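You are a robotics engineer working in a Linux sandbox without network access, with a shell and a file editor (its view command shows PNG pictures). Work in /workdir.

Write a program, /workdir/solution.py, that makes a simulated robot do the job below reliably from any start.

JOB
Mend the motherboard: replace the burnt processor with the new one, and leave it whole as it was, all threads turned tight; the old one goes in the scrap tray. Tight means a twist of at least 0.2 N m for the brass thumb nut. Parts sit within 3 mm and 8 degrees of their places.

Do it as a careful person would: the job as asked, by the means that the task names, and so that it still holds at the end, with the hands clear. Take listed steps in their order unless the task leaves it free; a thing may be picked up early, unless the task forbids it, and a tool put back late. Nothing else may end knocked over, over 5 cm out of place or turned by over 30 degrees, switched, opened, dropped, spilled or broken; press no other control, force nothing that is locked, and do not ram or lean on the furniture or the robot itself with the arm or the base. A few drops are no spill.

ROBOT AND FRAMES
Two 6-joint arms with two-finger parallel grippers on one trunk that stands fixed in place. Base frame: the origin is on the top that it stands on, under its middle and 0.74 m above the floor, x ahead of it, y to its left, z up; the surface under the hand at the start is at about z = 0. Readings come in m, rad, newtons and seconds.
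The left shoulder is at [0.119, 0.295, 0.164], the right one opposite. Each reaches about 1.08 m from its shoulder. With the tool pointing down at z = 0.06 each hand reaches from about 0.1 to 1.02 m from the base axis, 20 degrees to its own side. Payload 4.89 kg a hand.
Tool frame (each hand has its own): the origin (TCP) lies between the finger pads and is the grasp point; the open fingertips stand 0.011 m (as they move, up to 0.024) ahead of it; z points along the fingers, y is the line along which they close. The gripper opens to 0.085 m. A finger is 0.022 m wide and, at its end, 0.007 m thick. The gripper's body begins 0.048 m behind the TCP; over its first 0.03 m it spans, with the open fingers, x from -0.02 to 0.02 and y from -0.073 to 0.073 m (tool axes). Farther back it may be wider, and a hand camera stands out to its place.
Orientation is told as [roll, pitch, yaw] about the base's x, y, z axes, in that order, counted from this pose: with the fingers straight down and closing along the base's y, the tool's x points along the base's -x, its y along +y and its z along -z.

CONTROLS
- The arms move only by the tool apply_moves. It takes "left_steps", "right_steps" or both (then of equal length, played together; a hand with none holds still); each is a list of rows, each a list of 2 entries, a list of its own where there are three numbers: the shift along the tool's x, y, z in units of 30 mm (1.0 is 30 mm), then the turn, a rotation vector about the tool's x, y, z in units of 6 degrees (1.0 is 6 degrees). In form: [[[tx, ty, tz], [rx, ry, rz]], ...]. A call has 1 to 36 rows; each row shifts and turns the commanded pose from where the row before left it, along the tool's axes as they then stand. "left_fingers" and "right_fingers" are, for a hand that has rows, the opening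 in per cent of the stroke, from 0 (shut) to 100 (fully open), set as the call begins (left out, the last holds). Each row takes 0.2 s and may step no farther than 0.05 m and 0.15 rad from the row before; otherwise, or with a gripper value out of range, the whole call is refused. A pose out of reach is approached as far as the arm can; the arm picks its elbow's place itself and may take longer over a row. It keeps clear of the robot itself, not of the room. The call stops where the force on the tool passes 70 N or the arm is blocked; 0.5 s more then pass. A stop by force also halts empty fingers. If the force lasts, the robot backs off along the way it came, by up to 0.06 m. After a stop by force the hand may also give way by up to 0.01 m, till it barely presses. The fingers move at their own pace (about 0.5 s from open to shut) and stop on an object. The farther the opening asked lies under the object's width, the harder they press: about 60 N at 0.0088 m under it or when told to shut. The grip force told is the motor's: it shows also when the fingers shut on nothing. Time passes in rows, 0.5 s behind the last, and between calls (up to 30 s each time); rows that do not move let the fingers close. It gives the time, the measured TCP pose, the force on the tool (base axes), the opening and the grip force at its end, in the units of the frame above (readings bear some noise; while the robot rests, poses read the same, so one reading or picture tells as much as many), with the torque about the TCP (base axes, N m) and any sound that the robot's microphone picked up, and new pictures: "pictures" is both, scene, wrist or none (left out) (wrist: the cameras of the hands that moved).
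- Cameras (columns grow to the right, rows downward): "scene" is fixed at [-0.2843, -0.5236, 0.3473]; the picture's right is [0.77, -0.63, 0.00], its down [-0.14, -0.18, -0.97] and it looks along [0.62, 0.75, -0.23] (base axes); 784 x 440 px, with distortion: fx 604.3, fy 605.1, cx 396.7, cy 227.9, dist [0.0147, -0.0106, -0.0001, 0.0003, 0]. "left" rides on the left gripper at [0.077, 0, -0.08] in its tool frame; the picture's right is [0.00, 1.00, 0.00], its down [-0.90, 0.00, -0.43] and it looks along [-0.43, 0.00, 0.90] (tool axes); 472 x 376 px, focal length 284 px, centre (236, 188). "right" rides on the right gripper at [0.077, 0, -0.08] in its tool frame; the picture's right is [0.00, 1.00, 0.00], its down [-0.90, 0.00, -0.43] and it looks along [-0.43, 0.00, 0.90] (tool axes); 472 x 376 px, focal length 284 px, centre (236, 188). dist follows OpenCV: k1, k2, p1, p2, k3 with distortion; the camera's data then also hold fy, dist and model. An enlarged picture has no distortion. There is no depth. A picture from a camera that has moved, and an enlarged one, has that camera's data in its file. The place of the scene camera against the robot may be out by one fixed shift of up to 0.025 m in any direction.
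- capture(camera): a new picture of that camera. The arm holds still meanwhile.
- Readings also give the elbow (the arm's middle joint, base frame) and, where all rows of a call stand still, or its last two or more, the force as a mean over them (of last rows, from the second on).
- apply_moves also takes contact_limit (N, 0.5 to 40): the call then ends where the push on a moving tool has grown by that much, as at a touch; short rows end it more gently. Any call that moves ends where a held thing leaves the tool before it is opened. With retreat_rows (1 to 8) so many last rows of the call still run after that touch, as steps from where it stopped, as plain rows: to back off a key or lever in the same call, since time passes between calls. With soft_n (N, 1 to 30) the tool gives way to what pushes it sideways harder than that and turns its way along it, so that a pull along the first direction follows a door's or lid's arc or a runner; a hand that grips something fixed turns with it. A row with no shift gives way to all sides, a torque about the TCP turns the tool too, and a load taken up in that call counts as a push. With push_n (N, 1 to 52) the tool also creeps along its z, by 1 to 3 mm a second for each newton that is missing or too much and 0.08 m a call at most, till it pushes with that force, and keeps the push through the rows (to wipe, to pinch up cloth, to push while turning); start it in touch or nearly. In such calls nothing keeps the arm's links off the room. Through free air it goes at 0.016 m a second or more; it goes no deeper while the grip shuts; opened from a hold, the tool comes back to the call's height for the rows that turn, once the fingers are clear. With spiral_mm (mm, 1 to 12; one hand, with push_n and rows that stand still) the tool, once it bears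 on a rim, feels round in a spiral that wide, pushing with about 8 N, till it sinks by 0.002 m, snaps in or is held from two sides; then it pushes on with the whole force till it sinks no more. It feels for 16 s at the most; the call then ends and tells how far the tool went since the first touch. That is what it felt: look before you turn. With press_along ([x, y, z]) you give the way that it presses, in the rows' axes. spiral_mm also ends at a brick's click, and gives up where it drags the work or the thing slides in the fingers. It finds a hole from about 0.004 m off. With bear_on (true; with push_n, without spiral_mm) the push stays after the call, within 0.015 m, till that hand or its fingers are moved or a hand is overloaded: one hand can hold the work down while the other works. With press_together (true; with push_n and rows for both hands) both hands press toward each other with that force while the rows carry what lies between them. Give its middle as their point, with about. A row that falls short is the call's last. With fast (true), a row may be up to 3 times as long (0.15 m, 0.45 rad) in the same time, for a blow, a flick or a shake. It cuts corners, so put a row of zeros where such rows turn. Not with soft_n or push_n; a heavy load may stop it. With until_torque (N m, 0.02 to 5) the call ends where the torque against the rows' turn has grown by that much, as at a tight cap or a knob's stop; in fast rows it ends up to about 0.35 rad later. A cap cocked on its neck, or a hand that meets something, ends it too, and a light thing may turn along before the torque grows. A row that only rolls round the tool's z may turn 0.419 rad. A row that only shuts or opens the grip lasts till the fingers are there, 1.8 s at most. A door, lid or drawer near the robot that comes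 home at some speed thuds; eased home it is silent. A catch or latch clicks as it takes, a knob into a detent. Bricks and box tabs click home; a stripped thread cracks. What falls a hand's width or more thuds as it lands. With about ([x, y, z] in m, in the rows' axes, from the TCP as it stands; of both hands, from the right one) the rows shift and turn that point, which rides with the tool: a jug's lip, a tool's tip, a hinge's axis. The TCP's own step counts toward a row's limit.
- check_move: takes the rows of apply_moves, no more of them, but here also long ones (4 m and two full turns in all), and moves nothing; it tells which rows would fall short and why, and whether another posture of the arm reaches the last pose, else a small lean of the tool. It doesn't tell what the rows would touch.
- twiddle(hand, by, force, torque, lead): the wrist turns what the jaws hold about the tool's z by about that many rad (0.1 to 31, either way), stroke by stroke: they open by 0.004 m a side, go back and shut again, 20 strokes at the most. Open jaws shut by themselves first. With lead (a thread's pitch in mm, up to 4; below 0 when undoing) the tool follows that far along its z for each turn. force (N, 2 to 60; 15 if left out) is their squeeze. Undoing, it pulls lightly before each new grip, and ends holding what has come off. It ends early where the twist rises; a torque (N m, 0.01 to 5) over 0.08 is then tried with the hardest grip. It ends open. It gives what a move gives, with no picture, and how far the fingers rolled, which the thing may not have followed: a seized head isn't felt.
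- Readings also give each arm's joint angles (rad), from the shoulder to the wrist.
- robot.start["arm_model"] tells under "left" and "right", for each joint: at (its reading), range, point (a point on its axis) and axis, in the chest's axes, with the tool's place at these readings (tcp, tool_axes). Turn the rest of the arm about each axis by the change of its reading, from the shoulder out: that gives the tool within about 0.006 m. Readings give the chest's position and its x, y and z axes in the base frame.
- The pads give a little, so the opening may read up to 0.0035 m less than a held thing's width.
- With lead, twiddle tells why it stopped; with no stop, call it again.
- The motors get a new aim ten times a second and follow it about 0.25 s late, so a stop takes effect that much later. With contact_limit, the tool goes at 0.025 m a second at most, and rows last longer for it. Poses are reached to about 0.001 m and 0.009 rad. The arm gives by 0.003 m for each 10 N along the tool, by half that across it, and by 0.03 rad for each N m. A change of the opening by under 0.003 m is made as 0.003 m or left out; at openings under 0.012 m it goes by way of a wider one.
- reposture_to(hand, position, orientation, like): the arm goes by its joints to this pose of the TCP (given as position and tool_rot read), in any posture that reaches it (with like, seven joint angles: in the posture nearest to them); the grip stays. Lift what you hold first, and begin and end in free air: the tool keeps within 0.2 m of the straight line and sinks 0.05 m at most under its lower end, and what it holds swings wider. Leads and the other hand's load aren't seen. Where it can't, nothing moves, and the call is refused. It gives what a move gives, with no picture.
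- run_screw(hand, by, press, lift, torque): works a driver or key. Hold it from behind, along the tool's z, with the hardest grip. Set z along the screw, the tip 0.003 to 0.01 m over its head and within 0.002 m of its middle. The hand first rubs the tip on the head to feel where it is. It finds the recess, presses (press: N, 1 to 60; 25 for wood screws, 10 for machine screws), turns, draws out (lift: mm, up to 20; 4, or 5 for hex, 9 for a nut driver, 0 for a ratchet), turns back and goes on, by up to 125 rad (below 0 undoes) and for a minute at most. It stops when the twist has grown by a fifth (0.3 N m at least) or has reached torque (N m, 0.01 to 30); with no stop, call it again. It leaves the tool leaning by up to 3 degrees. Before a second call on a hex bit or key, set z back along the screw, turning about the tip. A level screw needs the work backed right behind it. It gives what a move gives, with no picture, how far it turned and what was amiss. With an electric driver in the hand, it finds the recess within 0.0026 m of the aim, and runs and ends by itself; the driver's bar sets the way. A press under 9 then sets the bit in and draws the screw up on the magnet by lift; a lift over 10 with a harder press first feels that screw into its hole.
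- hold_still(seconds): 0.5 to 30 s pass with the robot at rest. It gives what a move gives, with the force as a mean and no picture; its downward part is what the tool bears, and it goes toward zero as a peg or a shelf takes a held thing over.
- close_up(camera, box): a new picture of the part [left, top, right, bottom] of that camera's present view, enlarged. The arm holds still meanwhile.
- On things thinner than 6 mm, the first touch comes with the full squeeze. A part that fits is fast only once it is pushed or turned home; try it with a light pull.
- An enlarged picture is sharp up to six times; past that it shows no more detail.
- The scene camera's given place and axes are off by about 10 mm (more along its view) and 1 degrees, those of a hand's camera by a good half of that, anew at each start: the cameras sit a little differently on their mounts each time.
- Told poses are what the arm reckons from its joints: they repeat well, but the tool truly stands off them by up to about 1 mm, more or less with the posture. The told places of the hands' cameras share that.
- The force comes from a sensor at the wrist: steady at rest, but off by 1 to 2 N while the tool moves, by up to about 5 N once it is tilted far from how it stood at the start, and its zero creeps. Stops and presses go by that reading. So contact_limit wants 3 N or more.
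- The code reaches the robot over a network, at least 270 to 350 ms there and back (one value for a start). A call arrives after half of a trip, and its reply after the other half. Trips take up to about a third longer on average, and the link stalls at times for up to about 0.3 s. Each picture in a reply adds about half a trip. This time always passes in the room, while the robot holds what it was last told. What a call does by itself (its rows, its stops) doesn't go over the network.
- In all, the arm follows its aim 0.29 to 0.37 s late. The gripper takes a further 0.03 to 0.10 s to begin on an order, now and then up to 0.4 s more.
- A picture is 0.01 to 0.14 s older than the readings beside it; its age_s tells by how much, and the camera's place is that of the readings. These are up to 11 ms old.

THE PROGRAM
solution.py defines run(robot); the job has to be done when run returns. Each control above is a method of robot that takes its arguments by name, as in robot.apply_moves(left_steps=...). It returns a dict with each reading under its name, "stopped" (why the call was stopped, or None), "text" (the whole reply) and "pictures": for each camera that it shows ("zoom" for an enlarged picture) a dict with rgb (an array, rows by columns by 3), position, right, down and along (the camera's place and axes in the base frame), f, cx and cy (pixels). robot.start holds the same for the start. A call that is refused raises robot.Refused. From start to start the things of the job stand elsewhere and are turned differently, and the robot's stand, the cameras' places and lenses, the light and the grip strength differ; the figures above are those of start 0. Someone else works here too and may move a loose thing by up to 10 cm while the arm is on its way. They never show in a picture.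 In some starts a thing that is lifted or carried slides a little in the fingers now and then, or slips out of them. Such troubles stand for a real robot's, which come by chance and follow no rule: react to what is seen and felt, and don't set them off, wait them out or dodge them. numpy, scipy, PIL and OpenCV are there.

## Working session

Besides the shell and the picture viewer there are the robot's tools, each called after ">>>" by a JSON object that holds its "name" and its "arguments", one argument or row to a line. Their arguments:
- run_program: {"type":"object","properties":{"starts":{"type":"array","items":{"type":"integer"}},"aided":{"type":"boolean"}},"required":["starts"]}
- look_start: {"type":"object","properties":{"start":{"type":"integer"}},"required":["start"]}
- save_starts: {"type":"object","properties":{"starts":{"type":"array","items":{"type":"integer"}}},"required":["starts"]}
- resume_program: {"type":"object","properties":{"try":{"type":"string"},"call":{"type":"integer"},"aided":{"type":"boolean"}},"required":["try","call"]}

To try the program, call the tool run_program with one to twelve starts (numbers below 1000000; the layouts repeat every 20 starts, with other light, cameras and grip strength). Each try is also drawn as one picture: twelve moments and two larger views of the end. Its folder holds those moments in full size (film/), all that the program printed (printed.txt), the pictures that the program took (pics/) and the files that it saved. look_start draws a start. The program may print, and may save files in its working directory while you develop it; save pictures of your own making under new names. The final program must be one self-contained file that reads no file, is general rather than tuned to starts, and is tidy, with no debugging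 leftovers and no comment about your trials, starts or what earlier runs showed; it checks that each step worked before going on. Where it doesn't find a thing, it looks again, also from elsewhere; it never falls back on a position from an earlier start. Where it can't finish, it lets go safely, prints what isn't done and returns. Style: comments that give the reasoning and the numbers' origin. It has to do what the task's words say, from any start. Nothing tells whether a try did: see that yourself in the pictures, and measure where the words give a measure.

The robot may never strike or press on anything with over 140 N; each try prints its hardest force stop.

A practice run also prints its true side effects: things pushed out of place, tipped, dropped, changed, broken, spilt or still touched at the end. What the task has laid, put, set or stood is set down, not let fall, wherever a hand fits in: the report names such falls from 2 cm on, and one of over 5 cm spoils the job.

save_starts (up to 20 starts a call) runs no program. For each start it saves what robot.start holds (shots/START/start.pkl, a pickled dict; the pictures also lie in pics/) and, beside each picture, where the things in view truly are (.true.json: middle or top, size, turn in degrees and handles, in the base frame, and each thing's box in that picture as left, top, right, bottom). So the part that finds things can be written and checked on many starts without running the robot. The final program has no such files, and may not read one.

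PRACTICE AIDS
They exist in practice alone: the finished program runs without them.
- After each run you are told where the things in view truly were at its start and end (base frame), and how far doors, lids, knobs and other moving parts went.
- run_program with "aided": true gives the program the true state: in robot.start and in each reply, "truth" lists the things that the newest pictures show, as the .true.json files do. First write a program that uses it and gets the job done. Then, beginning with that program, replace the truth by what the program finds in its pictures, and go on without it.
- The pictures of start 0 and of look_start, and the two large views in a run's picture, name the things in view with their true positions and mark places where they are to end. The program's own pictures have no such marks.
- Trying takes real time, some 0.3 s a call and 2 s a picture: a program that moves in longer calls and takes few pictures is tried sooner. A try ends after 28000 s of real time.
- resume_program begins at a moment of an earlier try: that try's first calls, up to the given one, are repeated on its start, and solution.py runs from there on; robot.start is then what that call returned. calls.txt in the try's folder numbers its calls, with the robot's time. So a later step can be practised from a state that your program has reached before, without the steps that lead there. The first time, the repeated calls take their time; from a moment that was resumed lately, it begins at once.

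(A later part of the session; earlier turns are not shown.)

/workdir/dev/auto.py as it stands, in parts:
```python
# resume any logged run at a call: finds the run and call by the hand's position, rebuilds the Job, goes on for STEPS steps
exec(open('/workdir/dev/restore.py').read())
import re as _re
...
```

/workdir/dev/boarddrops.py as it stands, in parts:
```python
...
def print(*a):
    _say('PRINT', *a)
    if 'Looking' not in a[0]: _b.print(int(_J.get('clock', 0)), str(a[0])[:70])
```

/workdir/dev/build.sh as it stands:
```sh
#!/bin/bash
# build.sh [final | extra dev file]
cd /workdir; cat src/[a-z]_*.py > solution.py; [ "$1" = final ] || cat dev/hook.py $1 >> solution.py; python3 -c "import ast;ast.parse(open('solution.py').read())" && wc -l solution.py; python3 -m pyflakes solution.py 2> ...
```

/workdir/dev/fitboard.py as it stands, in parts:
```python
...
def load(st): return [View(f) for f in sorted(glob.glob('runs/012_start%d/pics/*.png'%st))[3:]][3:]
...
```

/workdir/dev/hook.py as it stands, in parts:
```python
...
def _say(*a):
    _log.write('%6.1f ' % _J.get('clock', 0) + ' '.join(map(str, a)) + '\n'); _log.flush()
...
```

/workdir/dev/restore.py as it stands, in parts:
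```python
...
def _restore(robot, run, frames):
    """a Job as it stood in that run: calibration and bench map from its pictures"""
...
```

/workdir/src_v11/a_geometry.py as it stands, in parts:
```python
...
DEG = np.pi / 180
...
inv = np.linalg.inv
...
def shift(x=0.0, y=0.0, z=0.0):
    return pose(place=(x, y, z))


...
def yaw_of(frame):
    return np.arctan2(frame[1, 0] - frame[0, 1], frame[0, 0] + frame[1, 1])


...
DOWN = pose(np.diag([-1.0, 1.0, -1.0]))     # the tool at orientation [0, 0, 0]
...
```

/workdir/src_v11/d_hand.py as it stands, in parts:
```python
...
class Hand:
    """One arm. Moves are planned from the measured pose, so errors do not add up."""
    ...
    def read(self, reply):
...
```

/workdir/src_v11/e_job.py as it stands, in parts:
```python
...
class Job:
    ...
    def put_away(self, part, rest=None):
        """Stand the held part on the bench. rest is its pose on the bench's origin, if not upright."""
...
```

>>> {"name": "run_program", "arguments": {
  "starts": [160,161,162,163,164,165,166,167,168,169,170,171]
}}

```text
start 160: the program ran to its end; ended at 1135 s after 600 calls; force stops 0; side effects: none; picture: runs/060_start160/film.png
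truly, at the start (base frame, m): new processor middle [0.105, -0.071, 0.019], turned -55.0 degrees; heat sink middle [0.165, 0.15, 0.044], turned -90.0 degrees; clamp bar middle [0.165, 0.15, 0.06], turned -90.0 degrees; brass thumb nut middle [0.165, 0.2, 0.073], turned -90.0 degrees; brass thumb nut middle [0.165, 0.1, 0.073], turned -90.0 degrees; cooling fan middle [0.165, 0.15, 0.083], turned -90.0 degrees; cooler leaflet middle [0.414, 0.262, 0.133], turned -86.0 degrees
truly, at the end (base frame, m): heat sink middle [0.165, 0.15, 0.044], turned -90.0 degrees; clamp bar middle [0.164, 0.15, 0.06], turned -90.0 degrees; brass thumb nut middle [0.165, 0.2, 0.073], turned -98.0 degrees; brass thumb nut middle [0.165, 0.1, 0.073], turned 89.0 degrees; cooling fan middle [0.165, 0.15, 0.083], turned -90.0 degrees; burnt processor middle [0.251, -0.12, 0.007], turned 0.0 degrees; scrap tray inside top [0.25, -0.12, 0.004], turned -90.0 degrees; scrap tray middle [0.25, -0.12, 0.013], turned -90.0 degrees; pink pad middle [0.105, -0.071, 0.008], turned -55.0 degrees; cooler leaflet middle [0.414, 0.262, 0.133], turned -86.0 degrees
The motherboard is mended.

start 161: the program ran to its end; ended at 1050 s after 577 calls; force stops 0; side effects: none; picture: runs/060_start161/film.png
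truly, at the start (base frame, m): new processor middle [0.089, -0.095, 0.019], turned -108.0 degrees; heat sink middle [0.165, 0.05, 0.044], turned -90.0 degrees; clamp bar middle [0.165, 0.05, 0.06], turned -90.0 degrees; brass thumb nut middle [0.165, 0.1, 0.073], turned -90.0 degrees; brass thumb nut middle [0.165, 0.0, 0.073], turned -90.0 degrees; cooling fan middle [0.165, 0.05, 0.083], turned -90.0 degrees; cooler leaflet middle [0.421, 0.094, 0.133], turned -97.0 degrees
truly, at the end (base frame, m): heat sink middle [0.165, 0.05, 0.045], turned -90.0 degrees; clamp bar middle [0.164, 0.05, 0.06], turned -90.0 degrees; brass thumb nut middle [0.165, 0.1, 0.073], turned -14.0 degrees; brass thumb nut middle [0.165, 0.0, 0.073], turned -176.0 degrees; cooling fan middle [0.165, 0.05, 0.083], turned -90.0 degrees; burnt processor middle [0.251, -0.219, 0.007], turned -180.0 degrees; scrap tray inside top [0.25, -0.22, 0.004], turned -90.0 degrees; scrap tray middle [0.25, -0.22, 0.013], turned -90.0 degrees; pink pad middle [0.089, -0.096, 0.008], turned -107.0 degrees; cooler leaflet middle [0.421, 0.094, 0.133], turned -97.0 degrees
The motherboard is mended.

start 162: the program ran to its end; ended at 1084 s after 567 calls; force stops 0; side effects: none; picture: runs/060_start162/film.png
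truly, at the start (base frame, m): new processor middle [0.029, -0.203, 0.019], turned -59.0 degrees; heat sink middle [0.165, -0.05, 0.044], turned -90.0 degrees; clamp bar middle [0.165, -0.05, 0.06], turned -90.0 degrees; brass thumb nut middle [0.165, 0.0, 0.073], turned -90.0 degrees; brass thumb nut middle [0.165, -0.1, 0.073], turned -90.0 degrees; cooling fan middle [0.165, -0.05, 0.083], turned -90.0 degrees; scrap tray inside top [0.238, -0.237, 0.004], turned 80.0 degrees; cooler leaflet middle [0.497, -0.058, 0.133], turned -110.0 degrees; scrap tray middle [0.238, -0.237, 0.013], turned 80.0 degrees
truly, at the end (base frame, m): heat sink middle [0.164, -0.05, 0.045], turned -90.0 degrees; clamp bar middle [0.164, -0.049, 0.06], turned -90.0 degrees; brass thumb nut middle [0.165, 0.0, 0.073], turned -7.0 degrees; brass thumb nut middle [0.165, -0.1, 0.073], turned 116.0 degrees; cooling fan middle [0.165, -0.05, 0.083], turned -90.0 degrees; burnt processor middle [0.238, -0.236, 0.007], turned -9.0 degrees; scrap tray inside top [0.238, -0.237, 0.004], turned 80.0 degrees; scrap tray middle [0.238, -0.237, 0.013], turned 80.0 degrees; pink pad middle [0.029, -0.203, 0.008], turned -59.0 degrees; cooler leaflet middle [0.497, -0.058, 0.133], turned -110.0 degrees
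The motherboard is mended.

start 163: the program ran to its end; ended at 1045 s after 603 calls; force stops 0; side effects: none; picture: runs/060_start163/film.png
truly, at the start (base frame, m): new processor middle [0.068, -0.111, 0.019], turned -93.0 degrees; heat sink middle [0.165, 0.05, 0.044], turned -90.0 degrees; clamp bar middle [0.165, 0.05, 0.06], turned -90.0 degrees; brass thumb nut middle [0.165, 0.1, 0.073], turned -90.0 degrees; brass thumb nut middle [0.165, 0.0, 0.073], turned -90.0 degrees; cooling fan middle [0.165, 0.05, 0.083], turned -90.0 degrees; scrap tray inside top [0.25, -0.22, 0.004], turned -90.0 degrees; cooler leaflet middle [0.506, -0.055, 0.133], turned -100.0 degrees
truly, at the end (base frame, m): heat sink middle [0.165, 0.05, 0.045], turned -90.0 degrees; clamp bar middle [0.165, 0.051, 0.06], turned -90.0 degrees; brass thumb nut middle [0.165, 0.1, 0.073], turned -18.0 degrees; brass thumb nut middle [0.165, 0.0, 0.073], turned -179.0 degrees; cooling fan middle [0.165, 0.05, 0.083], turned -90.0 degrees; burnt processor middle [0.25, -0.22, 0.007], turned 179.0 degrees; scrap tray inside top [0.25, -0.22, 0.004], turned -90.0 degrees; scrap tray middle [0.25, -0.22, 0.013], turned -90.0 degrees; pink pad middle [0.068, -0.111, 0.008], turned -93.0 degrees; cooler leaflet middle [0.506, -0.055, 0.133], turned -100.0 degrees
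The motherboard is mended.

start 164: the program ran to its end; ended at 1087 s after 558 calls; force stops 0; side effects: none; picture: runs/060_start164/film.png
truly, at the start (base frame, m): new processor middle [0.063, -0.121, 0.019], turned -81.0 degrees; heat sink middle [0.165, 0.05, 0.044], turned -90.0 degrees; clamp bar middle [0.165, 0.05, 0.06], turned -90.0 degrees; brass thumb nut middle [0.165, 0.1, 0.073], turned -90.0 degrees; brass thumb nut middle [0.165, 0.0, 0.073], turned -90.0 degrees; cooling fan middle [0.165, 0.05, 0.083], turned -90.0 degrees; scrap tray inside top [0.25, -0.22, 0.004], turned -90.0 degrees; cooler leaflet middle [0.454, 0.13, 0.133], turned -86.0 degrees
truly, at the end (base frame, m): heat sink middle [0.165, 0.05, 0.044], turned -90.0 degrees; clamp bar middle [0.165, 0.051, 0.06], turned -90.0 degrees; brass thumb nut middle [0.165, 0.1, 0.073], turned 7.0 degrees; brass thumb nut middle [0.165, 0.0, 0.073], turned 114.0 degrees; cooling fan middle [0.165, 0.05, 0.083], turned -90.0 degrees; burnt processor middle [0.251, -0.221, 0.007], turned 0.0 degrees; scrap tray inside top [0.25, -0.22, 0.004], turned -90.0 degrees; scrap tray middle [0.25, -0.22, 0.013], turned -90.0 degrees; pink pad middle [0.063, -0.121, 0.008], turned -81.0 degrees; cooler leaflet middle [0.454, 0.13, 0.133], turned -86.0 degrees
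The motherboard is mended.

start 165: the program ran to its end; ended at 1267 s after 716 calls; force stops 0; side effects: none; picture: runs/060_start165/film.png
truly, at the start (base frame, m): new processor middle [0.017, -0.188, 0.019], turned -76.0 degrees; heat sink middle [0.165, -0.05, 0.044], turned -90.0 degrees; clamp bar middle [0.165, -0.05, 0.06], turned -90.0 degrees; brass thumb nut middle [0.165, 0.0, 0.073], turned -90.0 degrees; brass thumb nut middle [0.165, -0.1, 0.073], turned -90.0 degrees; cooling fan middle [0.165, -0.05, 0.083], turned -90.0 degrees; scrap tray inside top [0.25, -0.32, 0.004], turned -90.0 degrees; cooler leaflet middle [0.468, -0.057, 0.133], turned -96.0 degrees; scrap tray middle [0.25, -0.32, 0.013], turned -90.0 degrees
truly, at the end (base frame, m): heat sink middle [0.165, -0.05, 0.045], turned -90.0 degrees; clamp bar middle [0.164, -0.049, 0.061], turned -90.0 degrees; brass thumb nut middle [0.165, 0.0, 0.073], turned -54.0 degrees; brass thumb nut middle [0.165, -0.1, 0.073], turned -73.0 degrees; cooling fan middle [0.165, -0.05, 0.083], turned -90.0 degrees; burnt processor middle [0.25, -0.319, 0.007], turned -179.0 degrees; scrap tray inside top [0.25, -0.32, 0.004], turned -90.0 degrees; scrap tray middle [0.25, -0.32, 0.013], turned -90.0 degrees; cooler leaflet middle [0.468, -0.057, 0.133], turned -96.0 degrees; pink pad middle [0.017, -0.188, 0.008], turned -76.0 degrees
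Looking for the new processor.
Looking for the clamp bar.
Looking for the clamp bar.
The motherboard is mended.

start 166: the program ran to its end; ended at 522 s after 462 calls; force stops 0; side effects: none; picture: runs/060_start166/film.png
truly, at the start (base frame, m): new processor middle [0.046, -0.144, 0.019], turned -64.0 degrees; heat sink middle [0.165, 0.05, 0.044], turned -90.0 degrees; clamp bar middle [0.165, 0.05, 0.06], turned -90.0 degrees; brass thumb nut middle [0.165, 0.1, 0.073], turned -90.0 degrees; brass thumb nut middle [0.165, 0.0, 0.073], turned -90.0 degrees; cooling fan middle [0.165, 0.05, 0.083], turned -90.0 degrees; scrap tray inside top [0.25, -0.22, 0.004], turned -90.0 degrees; cooler leaflet middle [0.423, -0.035, 0.133], turned -90.0 degrees; scrap tray middle [0.25, -0.22, 0.013], turned -90.0 degrees
truly, at the end (base frame, m): new processor middle [0.046, -0.144, 0.019], turned -64.0 degrees; heat sink middle [0.165, 0.05, 0.044], turned -90.0 degrees; clamp bar middle [0.165, 0.05, 0.06], turned -90.0 degrees; brass thumb nut middle [0.17, -0.11, 0.008], turned 64.0 degrees; scrap tray inside top [0.25, -0.22, 0.004], turned -90.0 degrees; cooler leaflet middle [0.423, -0.033, 0.133], turned -90.0 degrees
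The second thumb nut has slipped out of the fingers.
Looking for the second thumb nut.
Stopped: cannot find the second thumb nut. Not done: the second thumb nut taken off; the clamp bar taken off; the heat sink taken off; the burnt processor laid in the scrap tray; the new processor put on; the heat sink put on; the clamp bar put on; the first thumb nut screwed on; the second thumb nut screwed on; the thumb nuts turned tight; the fan pushed on; the scrap tray checked.

start 167: the program ran to its end; ended at 1117 s after 592 calls; force stops 0; side effects: none; picture: runs/060_start167/film.png
truly, at the start (base frame, m): new processor middle [0.008, -0.202, 0.019], turned -125.0 degrees; heat sink middle [0.165, -0.05, 0.044], turned -90.0 degrees; clamp bar middle [0.165, -0.05, 0.06], turned -90.0 degrees; brass thumb nut middle [0.165, 0.0, 0.073], turned -90.0 degrees; brass thumb nut middle [0.165, -0.1, 0.073], turned -90.0 degrees; cooling fan middle [0.165, -0.05, 0.083], turned -90.0 degrees; scrap tray inside top [0.25, -0.32, 0.004], turned -90.0 degrees; cooler leaflet middle [0.405, 0.067, 0.133], turned -82.0 degrees; scrap tray middle [0.25, -0.32, 0.013], turned -90.0 degrees
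truly, at the end (base frame, m): heat sink middle [0.165, -0.05, 0.045], turned -91.0 degrees; clamp bar middle [0.165, -0.049, 0.06], turned -90.0 degrees; brass thumb nut middle [0.165, 0.0, 0.073], turned -40.0 degrees; brass thumb nut middle [0.165, -0.1, 0.073], turned 10.0 degrees; cooling fan middle [0.165, -0.05, 0.083], turned -90.0 degrees; burnt processor middle [0.253, -0.321, 0.007], turned 179.0 degrees; scrap tray inside top [0.25, -0.32, 0.004], turned -90.0 degrees; scrap tray middle [0.25, -0.32, 0.013], turned -90.0 degrees; cooler leaflet middle [0.405, 0.067, 0.133], turned -82.0 degrees
The motherboard is mended.

start 168: the program ran to its end; ended at 1219 s after 652 calls; force stops 0; side effects: none; picture: runs/060_start168/film.png
truly, at the start (base frame, m): new processor middle [0.008, -0.132, 0.019], turned -67.0 degrees; heat sink middle [0.165, 0.05, 0.044], turned -90.0 degrees; clamp bar middle [0.165, 0.05, 0.06], turned -90.0 degrees; brass thumb nut middle [0.165, 0.1, 0.073], turned -90.0 degrees; brass thumb nut middle [0.165, 0.0, 0.073], turned -90.0 degrees; cooling fan middle [0.165, 0.05, 0.083], turned -90.0 degrees; scrap tray inside top [0.25, -0.22, 0.004], turned -90.0 degrees; cooler leaflet middle [0.499, -0.038, 0.133], turned -76.0 degrees
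truly, at the end (base frame, m): heat sink middle [0.165, 0.05, 0.045], turned -90.0 degrees; clamp bar middle [0.164, 0.051, 0.06], turned -90.0 degrees; brass thumb nut middle [0.165, 0.1, 0.073], turned -6.0 degrees; brass thumb nut middle [0.165, 0.0, 0.073], turned 133.0 degrees; cooling fan middle [0.165, 0.05, 0.083], turned -90.0 degrees; burnt processor middle [0.25, -0.221, 0.007], turned 0.0 degrees; scrap tray inside top [0.25, -0.22, 0.004], turned -90.0 degrees; scrap tray middle [0.25, -0.22, 0.013], turned -90.0 degrees; cooler leaflet middle [0.499, -0.038, 0.133], turned -76.0 degrees; pink pad middle [0.008, -0.132, 0.008], turned -67.0 degrees
The heat sink has slipped out of the fingers.
Looking for the heat sink.
Looking for the second thumb nut.
Looking for the heat sink.
The motherboard is mended.

start 169: the program ran to its end; ended at 1053 s after 594 calls; force stops 0; side effects: none; picture: runs/060_start169/film.png
truly, at the start (base frame, m): new processor middle [0.12, -0.001, 0.019], turned -72.0 degrees; heat sink middle [0.165, 0.15, 0.044], turned -90.0 degrees; clamp bar middle [0.165, 0.15, 0.06], turned -90.0 degrees; brass thumb nut middle [0.165, 0.2, 0.073], turned -90.0 degrees; brass thumb nut middle [0.165, 0.1, 0.073], turned -90.0 degrees; cooling fan middle [0.165, 0.15, 0.083], turned -90.0 degrees; scrap tray inside top [0.25, -0.12, 0.004], turned -90.0 degrees; cooler leaflet middle [0.486, 0.268, 0.133], turned -99.0 degrees
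truly, at the end (base frame, m): heat sink middle [0.165, 0.15, 0.045], turned -90.0 degrees; clamp bar middle [0.164, 0.151, 0.06], turned -90.0 degrees; brass thumb nut middle [0.165, 0.2, 0.073], turned -155.0 degrees; brass thumb nut middle [0.165, 0.1, 0.073], turned 146.0 degrees; cooling fan middle [0.165, 0.15, 0.083], turned -90.0 degrees; burnt processor middle [0.25, -0.12, 0.007], turned 0.0 degrees; scrap tray inside top [0.25, -0.12, 0.004], turned -90.0 degrees; scrap tray middle [0.25, -0.12, 0.013], turned -90.0 degrees; pink pad middle [0.121, 0.0, 0.008], turned -72.0 degrees; cooler leaflet middle [0.486, 0.268, 0.133], turned -99.0 degrees
The motherboard is mended.

start 170: the program ran to its end; ended at 1078 s after 569 calls; force stops 0; side effects: none; picture: runs/060_start170/film.png
truly, at the start (base frame, m): new processor middle [0.06, -0.121, 0.019], turned -57.0 degrees; heat sink middle [0.165, 0.05, 0.044], turned -90.0 degrees; clamp bar middle [0.165, 0.05, 0.06], turned -90.0 degrees; brass thumb nut middle [0.165, 0.1, 0.073], turned -90.0 degrees; brass thumb nut middle [0.165, 0.0, 0.073], turned -90.0 degrees; cooling fan middle [0.165, 0.05, 0.083], turned -90.0 degrees; cooler leaflet middle [0.387, 0.16, 0.133], turned -88.0 degrees
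truly, at the end (base frame, m): heat sink middle [0.165, 0.05, 0.045], turned -91.0 degrees; clamp bar middle [0.165, 0.051, 0.06], turned -90.0 degrees; brass thumb nut middle [0.165, 0.1, 0.073], turned -19.0 degrees; brass thumb nut middle [0.165, 0.0, 0.073], turned 173.0 degrees; cooling fan middle [0.165, 0.05, 0.083], turned -90.0 degrees; burnt processor middle [0.251, -0.221, 0.007], turned 180.0 degrees; scrap tray inside top [0.25, -0.22, 0.004], turned -90.0 degrees; scrap tray middle [0.25, -0.22, 0.013], turned -90.0 degrees; pink pad middle [0.06, -0.121, 0.008], turned -57.0 degrees; cooler leaflet middle [0.387, 0.16, 0.133], turned -88.0 degrees
The motherboard is mended.

start 171: the program ran to its end; ended at 1084 s after 606 calls; force stops 0; side effects: none; picture: runs/060_start171/film.png
truly, at the start (base frame, m): new processor middle [0.044, -0.143, 0.019], turned -61.0 degrees; heat sink middle [0.165, 0.05, 0.044], turned -90.0 degrees; clamp bar middle [0.165, 0.05, 0.06], turned -90.0 degrees; brass thumb nut middle [0.165, 0.1, 0.073], turned -90.0 degrees; brass thumb nut middle [0.165, 0.0, 0.073], turned -90.0 degrees; cooling fan middle [0.165, 0.05, 0.083], turned -90.0 degrees; cooler leaflet middle [0.51, -0.023, 0.133], turned -107.0 degrees
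truly, at the end (base frame, m): heat sink middle [0.165, 0.05, 0.044], turned -91.0 degrees; clamp bar middle [0.165, 0.051, 0.06], turned -90.0 degrees; brass thumb nut middle [0.165, 0.1, 0.073], turned 3.0 degrees; brass thumb nut middle [0.165, 0.0, 0.073], turned 128.0 degrees; cooling fan middle [0.165, 0.05, 0.083], turned -90.0 degrees; burnt processor middle [0.25, -0.22, 0.007], turned 1.0 degrees; scrap tray inside top [0.25, -0.22, 0.004], turned -90.0 degrees; scrap tray middle [0.25, -0.22, 0.013], turned -90.0 degrees; pink pad middle [0.044, -0.143, 0.008], turned -61.0 degrees; cooler leaflet middle [0.51, -0.023, 0.133], turned -107.0 degrees
The second thumb nut has slipped out of the fingers.
Looking for the second thumb nut.
Looking for the second thumb nut.
The motherboard is mended.
```

```bash
cd /workdir && cat dev/seq.py; grep -n "" runs/060_start166/calls.txt | sed -n 178,215p | cut -c1-230; ls runs/060_start166/pics | grep png | awk -F_ '$1>180' | tr '\n' ' '
```

```text
"""seq.py RUN first last cols scale : the run's k-th pictures in order, with time"""
import sys,glob,cv2,numpy as np
d=glob.glob('/workdir/runs/%s*/'%sys.argv[1])[0]
files=sorted((f for f in glob.glob(d+'pics/*.png') if '/000_' not in f),key=lambda f:int(f.split('/')[-1].split('_')[0]))
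times=[l.split()[:2] for l in open(d+'calls.txt') if 'capture' in l or 'close_up' in l]
ks=[]
for a in sys.argv[2].split(','):
    a=a.split('-'); ks+=range(int(a[0]),int(a[-1])+1)
cols,sc=int(sys.argv[3]),float(sys.argv[4]); ims=[]
for k in ks:
    if k>len(files): break
    im=cv2.imread(files[k-1]); im=(255*(im/255.)**.75).astype(np.uint8); im=cv2.resize(im,(int(472*sc),int(376*sc)),interpolation=cv2.INTER_AREA)
    cv2.putText(im,'%d #%s %ss'%(k,times[k-1][0],times[k-1][1]),(3,12),0,.42,(0,255,255)); ims.append(im)
H,W=ims[0].shape[:2]; M=np.zeros(((len(ims)+cols-1)//cols*H,cols*W,3),np.uint8)
for k,i in enumerate(ims): M[k//cols*H:k//cols*H+H,k%cols*W:k%cols*W+W]=i
cv2.imwrite('/workdir/pics/m.png',M)
178:178 338.8 s apply_moves
179:179 339.1 s close_up
180:180 345.7 s check_move
181:181 346.1 s check_move
182:182 353.2 s apply_moves
183:183 353.5 s capture
184:184 355.1 s check_move
185:185 355.5 s check_move
186:186 360.2 s apply_moves
187:187 360.5 s capture
188:188 362.1 s check_move
189:189 362.5 s check_move
190:190 369.1 s apply_moves
191:191 369.5 s capture
192:192 371.2 s check_move
193:193 371.5 s check_move
194:194 375.5 s apply_moves
195:195 375.8 s capture
196:196 377.4 s check_move
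197:197 377.8 s check_move
198:198 381.8 s apply_moves
199:199 382.0 s capture
200:200 383.8 s check_move
201:201 384.1 s check_move
202:202 388.0 s apply_moves
203:203 388.3 s capture
204:204 389.9 s check_move
205:205 390.5 s check_move
206:206 390.8 s check_move
207:207 391.1 s check_move
208:208 391.4 s check_move
209:209 391.8 s check_move
210:210 392.1 s check_move
211:211 392.4 s check_move
212:212 392.7 s check_move
213:213 393.3 s check_move
214:214 393.8 s check_move
215:215 394.1 s check_move
183_zoom.png 199_right.png 203_zoom.png 208_zoom.png 212_zoom.png 217_right.png 221_right.png 225_right.png 230_right.png 234_right.png 238_right.png 473_right.png 478_right.png 482_right.png 486_right.png 496_right.png 501_right.png 
```

View /workdir/runs/060_start166/film.png

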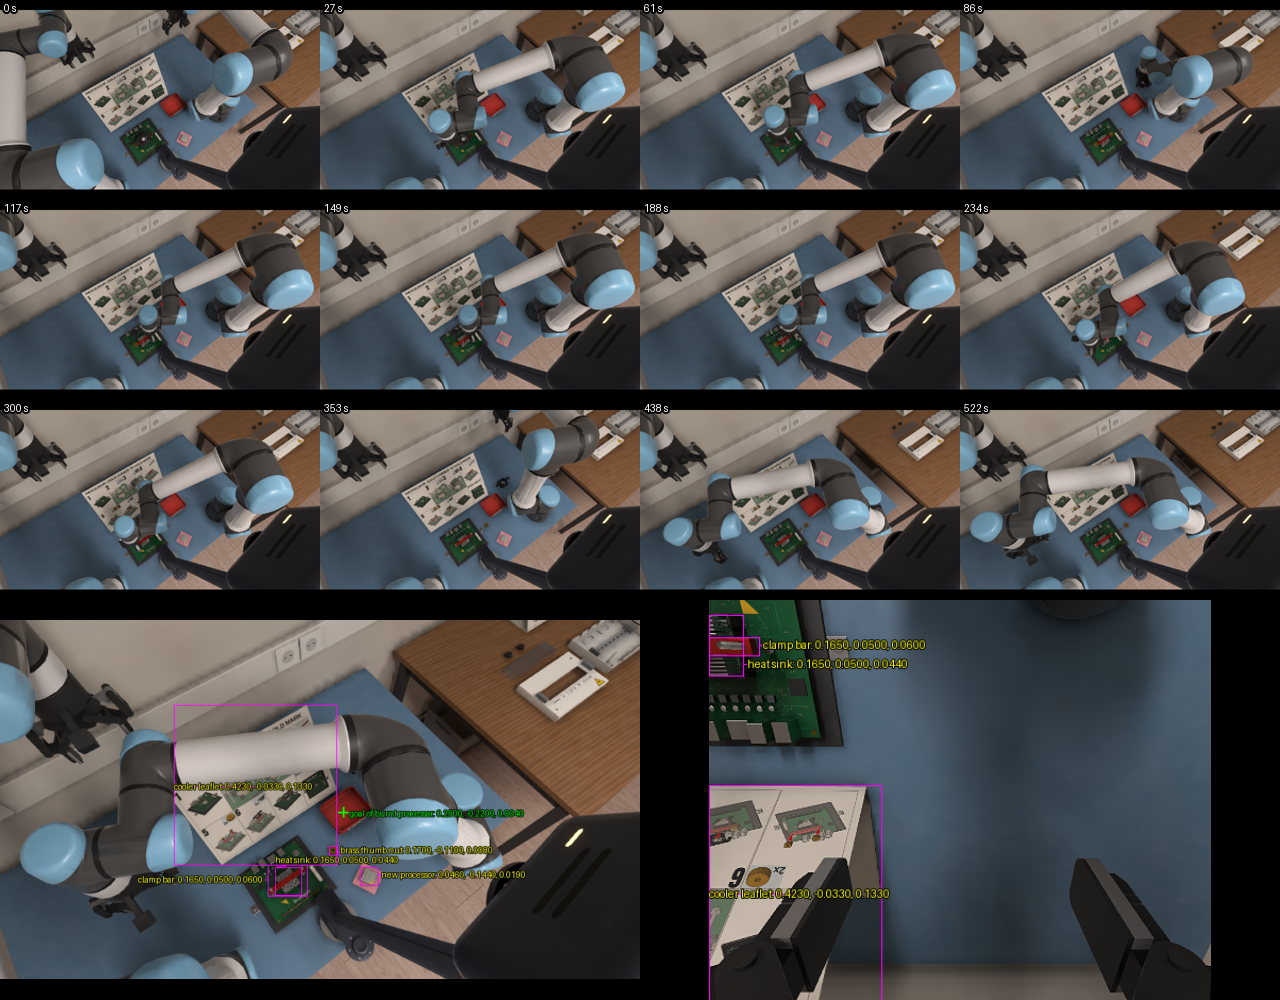

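```bash
cd /workdir && grep -n "capture\|close_up" runs/060_start166/calls.txt | awk '{print NR, $0}' | tail -19 | tr '\n' ';'; python3 dev/seq.py "060*166" 19-36 4 0.75; sed -n 160,170p runs/060_start166/calls.txt; for f in 199 217 221 225 230 234 238 473 478 482 486 496 501; do python3 -c "
import json,numpy as np;c=json.load(open('runs/060_start166/pics/${f}_right.json'));print($f,np.round(c['position'],2),np.round(c['along'],2))"; done
```

```text
18 112:112 204.2 s close_up;19 118:118 215.5 s close_up;20 153:153 297.0 s close_up;21 167:167 322.3 s capture;22 171:171 327.5 s close_up;23 175:175 334.0 s close_up;24 179:179 339.1 s close_up;25 183:183 353.5 s capture;26 187:187 360.5 s capture;27 191:191 369.5 s capture;28 195:195 375.8 s capture;29 199:199 382.0 s capture;30 203:203 388.3 s capture;31 434:434 483.1 s capture;32 438:438 490.0 s capture;33 442:442 497.5 s capture;34 446:446 503.7 s capture;35 456:456 512.0 s capture;36 460:460 518.1 s capture;160 301.7 s check_move
161 309.8 s apply_moves
162 316.2 s apply_moves
163 317.8 s apply_moves
164 318.1 s check_move
165 318.4 s check_move
166 321.9 s apply_moves
167 322.3 s capture
168 323.9 s check_move
169 324.2 s check_move
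170 327.2 s apply_moves
199 [ 0.45 -0.48  0.33] [-0.    0.43 -0.91]
217 [ 0.55 -0.58  0.33] [-0.    0.43 -0.9 ]
221 [ 0.35 -0.58  0.33] [-0.    0.43 -0.9 ]
225 [ 0.2  -0.23  0.33] [ 0.    0.43 -0.9 ]
230 [ 0.2  -0.08  0.33] [ 0.    0.42 -0.91]
234 [0.2  0.07 0.33] [ 0.    0.43 -0.9 ]
238 [0.25 0.22 0.33] [ 0.    0.43 -0.9 ]
473 [ 0.47 -0.5   0.33] [ 0.43 -0.   -0.9 ]
478 [ 0.27 -0.5   0.33] [ 0.43  0.   -0.9 ]
482 [ 0.12 -0.15  0.33] [ 0.43 -0.01 -0.9 ]
486 [ 0.12 -0.    0.33] [ 0.43 -0.   -0.9 ]
496 [0.12 0.15 0.33] [ 0.43 -0.   -0.9 ]
501 [0.17 0.3  0.33] [ 0.43  0.   -0.9 ]
```

View /workdir/pics/m.png

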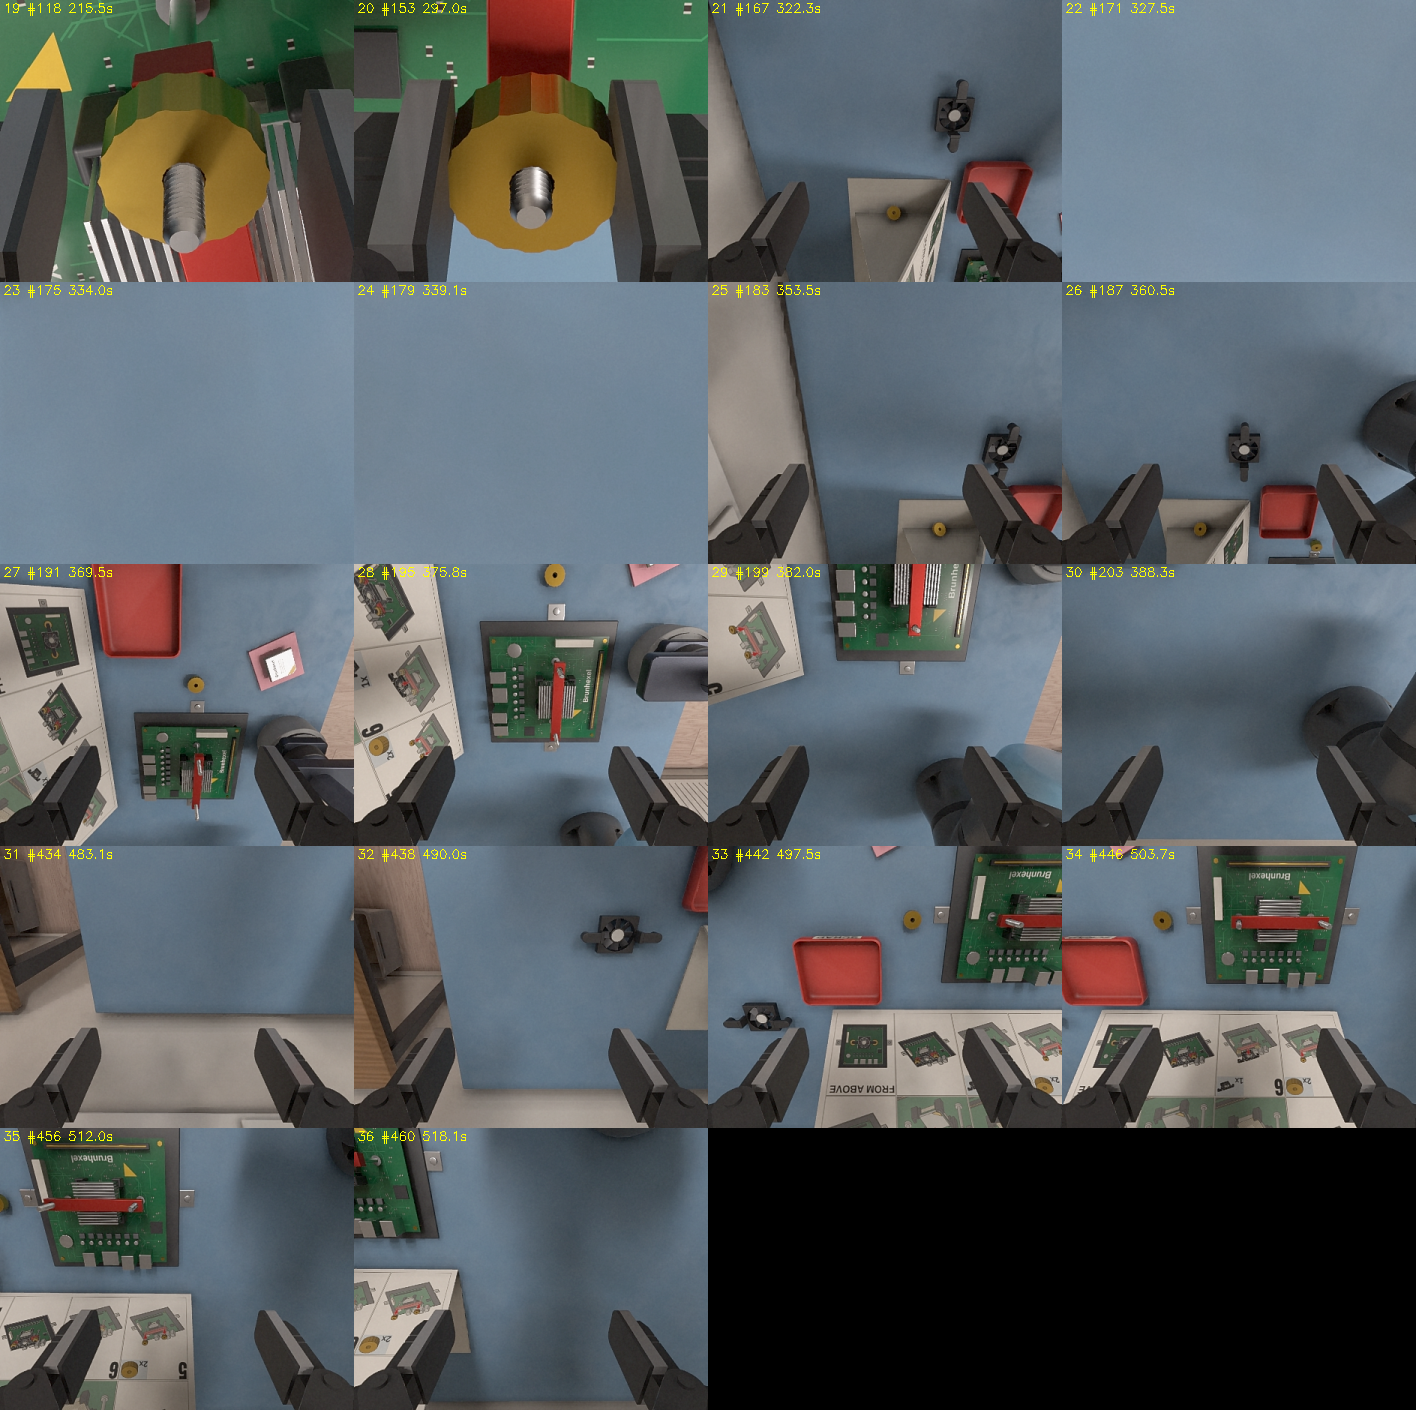

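```bash
cd /workdir && cat > solution.py <<'E'
def run(robot):
    s = robot.start
    print(s['right_position'], s['right_tool_rot'], s['right_finger_gap'], s['stopped'], [l for l in s['text'].splitlines() if 'heard' in l])
E
sed -n 150,163p runs/060_start166/calls.txt; cat dev/mkmap.py
```

```text
150 293.9 s apply_moves
151 295.3 s apply_moves
152 296.7 s apply_moves
153 297.0 s close_up
154 299.6 s apply_moves
155 299.9 s check_move
156 300.2 s check_move
157 300.5 s check_move
158 300.9 s check_move
159 301.2 s check_move
160 301.7 s check_move
161 309.8 s apply_moves
162 316.2 s apply_moves
163 317.8 s apply_moves
"""map.png and cal.npz of a run without a log"""
exec(open('/workdir/dev/recal.py').read())
run=sys.argv[1]; cal=recal(run); d,files=files_of(run); b=Bench()
for f in files:
    if 'zoom' in f: break
    b.add(load(f,cal['e'],.085,cal['c']))
cv2.imwrite(d+'map.png',np.dstack([b.bare.reshape(b.form)*255]*3).astype(np.uint8))
```

>>> {"name": "resume_program", "arguments": {
  "try": "060_start166",
  "call": 161
}}

```text
start 166: the program ran to its end; ended at 310 s after 0 calls; force stops 0; side effects: pc nut1 is still touched; picture: runs/061_start166/film.png
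truly, at the start (base frame, m): new processor middle [0.046, -0.144, 0.019], turned -64.0 degrees; heat sink middle [0.165, 0.05, 0.044], turned -90.0 degrees; clamp bar middle [0.165, 0.05, 0.06], turned -90.0 degrees; brass thumb nut middle [0.165, 0.1, 0.073], turned -90.0 degrees; brass thumb nut middle [0.165, 0.0, 0.073], turned -90.0 degrees; cooling fan middle [0.165, 0.05, 0.083], turned -90.0 degrees; scrap tray inside top [0.25, -0.22, 0.004], turned -90.0 degrees; cooler leaflet middle [0.423, -0.035, 0.133], turned -90.0 degrees; scrap tray middle [0.25, -0.22, 0.013], turned -90.0 degrees
truly, at the end (base frame, m): new processor middle [0.046, -0.144, 0.019], turned -64.0 degrees; heat sink middle [0.165, 0.05, 0.044], turned -90.0 degrees; clamp bar middle [0.165, 0.05, 0.06], turned -90.0 degrees; brass thumb nut middle [0.227, -0.177, 0.347], turned 71.0 degrees; brass thumb nut middle [0.17, -0.11, 0.008], turned 64.0 degrees; cooling fan middle [0.34, -0.371, 0.015], turned -90.0 degrees; scrap tray inside top [0.25, -0.22, 0.004], turned -90.0 degrees; scrap tray middle [0.25, -0.22, 0.013], turned -90.0 degrees; cooler leaflet middle [0.423, -0.035, 0.133], turned -90.0 degrees; pink pad middle [0.046, -0.144, 0.008], turned -64.0 degrees
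[0.2267, -0.1782, 0.3647] [0.002, 0.002, 1.576] 0.0252 None []
```

>>> {"name": "resume_program", "arguments": {
  "try": "060_start166",
  "call": 162
}}

```text
start 166: the program ran to its end; ended at 318 s after 0 calls; force stops 0; side effects: pc nut1 is still touched; picture: runs/062_start166/film.png
truly, at the start (base frame, m): new processor middle [0.046, -0.144, 0.019], turned -64.0 degrees; heat sink middle [0.165, 0.05, 0.044], turned -90.0 degrees; clamp bar middle [0.165, 0.05, 0.06], turned -90.0 degrees; brass thumb nut middle [0.165, 0.1, 0.073], turned -90.0 degrees; brass thumb nut middle [0.165, 0.0, 0.073], turned -90.0 degrees; cooling fan middle [0.165, 0.05, 0.083], turned -90.0 degrees; scrap tray inside top [0.25, -0.22, 0.004], turned -90.0 degrees; cooler leaflet middle [0.423, -0.035, 0.133], turned -90.0 degrees; scrap tray middle [0.25, -0.22, 0.013], turned -90.0 degrees
truly, at the end (base frame, m): new processor middle [0.046, -0.144, 0.019], turned -64.0 degrees; heat sink middle [0.165, 0.05, 0.044], turned -90.0 degrees; clamp bar middle [0.165, 0.05, 0.06], turned -90.0 degrees; brass thumb nut middle [0.451, -0.369, 0.098], turned 75.0 degrees; brass thumb nut middle [0.17, -0.11, 0.008], turned 64.0 degrees; cooling fan middle [0.34, -0.371, 0.015], turned -90.0 degrees; scrap tray inside top [0.25, -0.22, 0.004], turned -90.0 degrees; scrap tray middle [0.25, -0.22, 0.013], turned -90.0 degrees; cooler leaflet middle [0.423, -0.035, 0.133], turned -90.0 degrees
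[0.4508, -0.3704, 0.1242] [0.0, 0.006, 1.576] 0.0252 None []
```

```bash
cd /workdir && cp final_v5.py solution.py; cat dev/audit.py; cat dev/mock.py; sed -n 225,268p src/d_hand.py; for s in 160 161 162 163 164 165 166 167 168 169 170 171; do python3 dev/mkmap.py 060_start$s >/dev/null 2>&1; done; ls runs/060_start166
```

```text
"""whole job on a fake robot with each layout's map; least true clearance on every travel"""
exec(open('/workdir/dev/state.py').read())
import re
def find(views,shape,guess,*a,**k): return Fit(guess,1,1)
def find_all(*a,**k): return []
def refine(views,shape,guess,*a,**k): return Fit(guess,1,1)
def as_seen(v,s,f): return s
R.capture=lambda s,**k: dict(pictures={'right':s.start['pictures']['right']},text='')
R.close_up=lambda s,**k: dict(pictures={'zoom':s.start['pictures']['right']},text='')
R.twiddle=lambda s,**k: dict(s.rep,stopped=None,text='torque asked for')
def dense(shape):
    out=[]
    for (n,o),h in zip(shape.solids,shape.hulls):
        g=lattice(*map(np.linspace,h.min(0)[:2],h.max(0)[:2],(np.ptp(h,axis=0)[:2]//.003+2).astype(int)),[h[:,2].min()]); out+=[h,g[(g@n.T<o+1e-4).all(1)]]
    return np.concatenate(out)
def dense_hand(gap):
    i,t=gap/2/MM,tip_lead(gap)/MM
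    f=np.r_[lattice(span(11,2.2),i+np.arange(0,8,2.5),[t]),lattice(span(12,3),i+np.arange(0,14,3),[t-30]),lattice(span(19,3),i+np.arange(0,31,3),[t-45]),lattice(span(20,4),np.arange(0,74,4),[-48])]
    cam=np.array([[x,y,-84+(x-56)*18/42] for y in span(24,4) for x in np.arange(56,99,3)])
    return np.r_[f,f*[1,-1,1],cam]*MM
_f=Hand.follow; worst={}
_t=Job.travel
def travel(self,g,gap=None):
    J['on']=1; r=_t(self,g,gap); J['on']=0
    if not r: print('   no way',six(g@DOWN))
    return r
Job.travel=travel; J={}
def follow(self,path,gap=None,**o):
    if J.get('on'):
        j=J['j']; rel=j.relief(0); pts=dense_hand(gap or self.gap)
        if self.load: pts=np.r_[pts,apply(self.load.grip,dense(self.load.shape))]
        prev=self.tool
        for P in path:
            d=inv(prev)@P
            if distance(prev,P)>.002 or np.linalg.norm(rotation_vector(d))>.02:
                for s in (.25,.5,.75,1):
                    T=prev@twist(s*np.r_[d[:3,3],rotation_vector(d)]); c=rel.clearance(apply(T,pts)); n=self.load.name if self.load else 'empty'
                    worst[n]=min(worst.get(n,1),c)
            prev=P
    return _f(self,path,gap,**o)
Hand.follow=follow
for k in map(int,sys.argv[1:]):
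    for d in sorted(glob.glob('/workdir/runs/*/log.txt'))[::-1]:
        run=d.split('/')[-2]
        if int(run.split('start')[1])%20==k and os.path.exists(d[:-7]+'map.png') and ' CAL ' in open(d).read(): break
    L=open(d).read(); L=L[L.index(' CAL '):]
    tray,pad=[F(*list(map(float,a.split()))[:2],0,float(b.split()[2])) for a,b in re.findall(r'find pic \d+ \[([^\]]*)\]\[([^\]]*)\]',L)[:2]]
    j=J['j']=job(run,tray,pad); worst.clear(); j.eye.bench_chroma=np.zeros(2)
    try:
        for _,f,*a in j.steps()[1:]: f(*a)
    except Trouble as e: print(e)
    print(k,run,{n.split()[0]:round(c*1e3) for n,c in worst.items()},flush=True)
# a dry run against a fake robot, to catch typos: true poses are taken as believed
import sys,pickle,os; os.chdir('/tmp'); src=open('/workdir/solution.py').read(); exec(src)
st=pickle.load(open('/workdir/shots/4/start.pkl','rb'))
class R:
    Refused=KeyError
    def __init__(s):
        s.start=st; s.rep=dict(st); s.T={k:pose(Rotation.from_euler('xyz',st[k+'_tool_rot']).as_matrix(),st[k+'_position'])@DOWN for k in ('left','right')}; s.t=0
    def apply_moves(s,**k):
        for side in ('left','right'):
            rows=k.get(side+'_steps',[]); assert len(rows)<=36
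            for a,b in rows:
                a,b=np.array(a)*.03,np.array(b)*6*DEG; assert np.linalg.norm(a)<=.05 and (np.linalg.norm(b)<=.15 or not any(b[:2])),(a,b)
                y0=yaw_of(s.T[side]@DOWN); s.T[side]=s.T[side]@twist(np.r_[a,b]); s.t+=.2
            s.t+=.9*bool(rows)
            s.rep[side+'_position']=s.T[side][:3,3]; s.rep[side+'_tool_rot']=Rotation.from_matrix((s.T[side]@DOWN)[:3,:3]).as_euler('xyz')
            x,y=apply(s.T[side],[0,0,-.25])[:2]-[.06,-.42]
            if side=='right': s.rep['right_joint angles']=[0]*6+[wrap(np.arctan2(y,x)-.28-yaw_of(s.T[side]@DOWN))]
            if side+'_fingers' in k: s.rep[side+'_finger_gap']=k[side+'_fingers']*.00085+getattr(s,'squeeze',0); s.squeeze=0
        return dict(s.rep,stopped=None,text='',clock=s.t)
    def twiddle(s,**k): return dict(s.rep,stopped=None,text='torque asked for',clock=s.t)
    def check_move(s,**k): return dict(text='every row is in reach')
    def capture(s,**k): return dict(pictures={'right':st['pictures']['right']},text='')
    def close_up(s,**k): return dict(pictures={'zoom':st['pictures']['right']},text='')
r=R()
def find(views,shape,guess,*a,**k): return Fit(guess,1,1)
def refine(views,shape,guess,*a,**k): return Fit(guess,1,1)
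def as_seen(v,s,f): return s
def survey(self):
    self.board.frame=shift(.165,.05); self.tray.frame=shift(.25,-.22)@turn(z=np.pi/2); self.pad.frame=shift(.063,-.121)@turn(z=.15); self.eye.bench_chroma=np.zeros(2)
    c=self.bench.cells; self.bench.bare=(c[:,0]>-.06)&(c[:,0]<.68)&(np.abs(c[:,1]-.05)<.7)&~((c[:,0]>.36)&(np.abs(c[:,1]-.13)<.21))&(np.linalg.norm(c[:,:2]-[.06,-.42],axis=1)>.09)&(np.linalg.norm(c[:,:2],axis=1)>.05)
    self.bench.finish((self.board,self.tray,self.pad))
    for p in self.parts: p.seat=p.frame=self.board.frame@p.in_board
    self.new.frame=self.pad.frame@shift(z=.016)
Job.survey=survey
_c=Job.close_on
def close_on(self,w,sq=HARD_GRIP): r.squeeze=min(sq,w); return _c(self,w,sq)
Job.close_on=close_on
_J['truth']=[dict(name='fan nut bar sink new burnt',centre=[0,0,0],yaw=0)]
class _Robot(_Robot):
    def __getattr__(s,n):
        f=super().__getattr__(n)
        def g(**k):
            t=_J['truth']; x=f(**k); _J['truth']=t; return x
        return g
_start_number=lambda r:int(sys.argv[1])
run(r); print('done',r.t)
        self.bare[seen] |= view.colours()[row, column, COLOURS.index('bench')] > 0.5

    def under(self, shape, frame, margin=0.0):
        points = apply(inv(frame), self.cells + [0, 0, frame[2, 3]])[:, :2]
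        return ((points > shape.low[:2] - margin) & (points < shape.high[:2] + margin)).all(1)

    def distance_from(self, mask):
        return ndimage.distance_transform_edt(~mask.reshape(self.form), sampling=self.CELL).ravel()

    def finish(self, low_things):
        """What is neither bare nor one of these things counts as tall: the leaflet, the robot's
        own parts, and all that was not seen."""
        top = self.cells[ndimage.binary_opening(self.bare.reshape(self.form), np.ones((3, 3))).ravel()]
        self.low, self.high = top.min(0), top.max(0)
        tall = ~self.bare
        for thing in low_things:
            tall &= ~self.under(thing.shape, thing.frame, 0.025)
        tall = ndimage.binary_opening(tall.reshape(self.form), np.ones((3, 3)))
        self.clearance = self.distance_from(tall) - self.distance_from(~tall)

    def room(self, places):
        """The distance from each place to the nearest tall thing; below zero within one."""
        index = np.round((np.asarray(places)[..., :2] - self.cells[0, :2]) / self.CELL).astype(int)
        index = np.clip(index, 0, np.array(self.form) - 1)
        return self.clearance.reshape(self.form)[index[..., 0], index[..., 1]]

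    def overhang(self, points):
        """How far the points reach over the bench's back or ends, where there are walls.
        A cable duct stands out from the back wall, from about 0.15 m up."""
        x, y, z = points.T
        return np.max([x + 0.05 * (z > 0.13) - self.high[0], y - self.high[1], self.low[1] - y])

    def intrusion(self, points):
        """How far the points reach into the tall things; -2 cm if they keep well off."""
        return max(-self.room(points[points[:, 2] < OVER_LEAFLET]).min(initial=0.02), self.overhang(points))

    def is_free(self, points):
        """Whether the points keep off the tall things, whose outline is wider than their tops."""
        return (self.overhang(points) < self.CELL / 2
                and (points[:, 2] > np.minimum(-2.5 * self.room(points), OVER_LEAFLET) - 5 * MM).all())


class Relief:
    """How high the known things stand, each made wider by a margin (below zero: narrower)."""
cal.npz
calls.txt
film
film.png
map.png
pics
printed.txt
solution.py
```

```bash
cd /workdir && cat dev/restore.py; cat > dev/r166.py <<'E'
exec(open('/workdir/dev/restore.py').read())
def _dev(robot):
    job = _restore(robot, '060_start166', dict(tray=(250,-220,0,90), pad=(46,-144,0,26), fan=(340,-371,0,0), nut0=(170,-110,0,0)))
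    job.new.frame = job.pad.frame @ shift(z=.016)
    nut, hand = job.nuts[1], job.hand
    nut.grip = inv(hand.tool) @ shift(*hand.tool[:2, 3], hand.tool[2, 3] - .0263); hand.asked = .0156; hand.load = nut
    cf = Hand.can_follow
    def g(self, path):
        r = cf(self, path); _say('PATH', r, ' '.join('%d,%d,%d/%d' % (*T[:3, 3] * 1e3, yaw_of(T @ DOWN) / DEG) for T in path[::-(len(path) // 12 + 1)][::-1])); return r
    Hand.can_follow = g
    job.put_away(nut)
E
dev/build.sh dev/r166.py
```

```text
import glob as _glob, json as _json
def _restore(robot, run, frames):
    """a Job as it stood in that run: calibration and bench map from its pictures"""
    d = '/workdir/runs/%s/' % run; k = int(run.split('start')[1]) % 20; _J['start'] = k
    first = _pk.load(open('/workdir/shots/%d/start.pkl' % k, 'rb'))
    now = robot.start; robot.start = first; job = Job(robot); job.hand.read(now)
    cal = np.load(d + 'cal.npz'); job.eye.mount_error, job.board.frame, job.eye.bench_chroma = cal['e'], cal['b'], cal['c']
    files = sorted((f for f in _glob.glob(d + 'pics/*right.png') if '/000_' not in f), key=lambda f: int(f.split('/')[-1].split('_')[0]))[:12]
    for f in files:
        c = _json.load(open(f.replace('.png', '.json'))); c['rgb'] = cv2.imread(f)[..., ::-1]
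        v = View(c, np.eye(4), OPEN, cal['e'], cal['c']); v.tool = v.told @ inv(job.eye.mount); job.bench.add(v)
    for p in job.parts: p.seat = p.frame = job.board.frame @ p.in_board
    for name, (x, y, z, yaw) in frames.items():
        th = job.nuts[int(name[-1])] if name.startswith('nut') else getattr(job, name)
        th.frame = shift(x * MM, y * MM, z * MM) @ turn(z=yaw * DEG)
    job.bench.finish((job.board, job.tray, job.pad))
    return job
2247 solution.py
```

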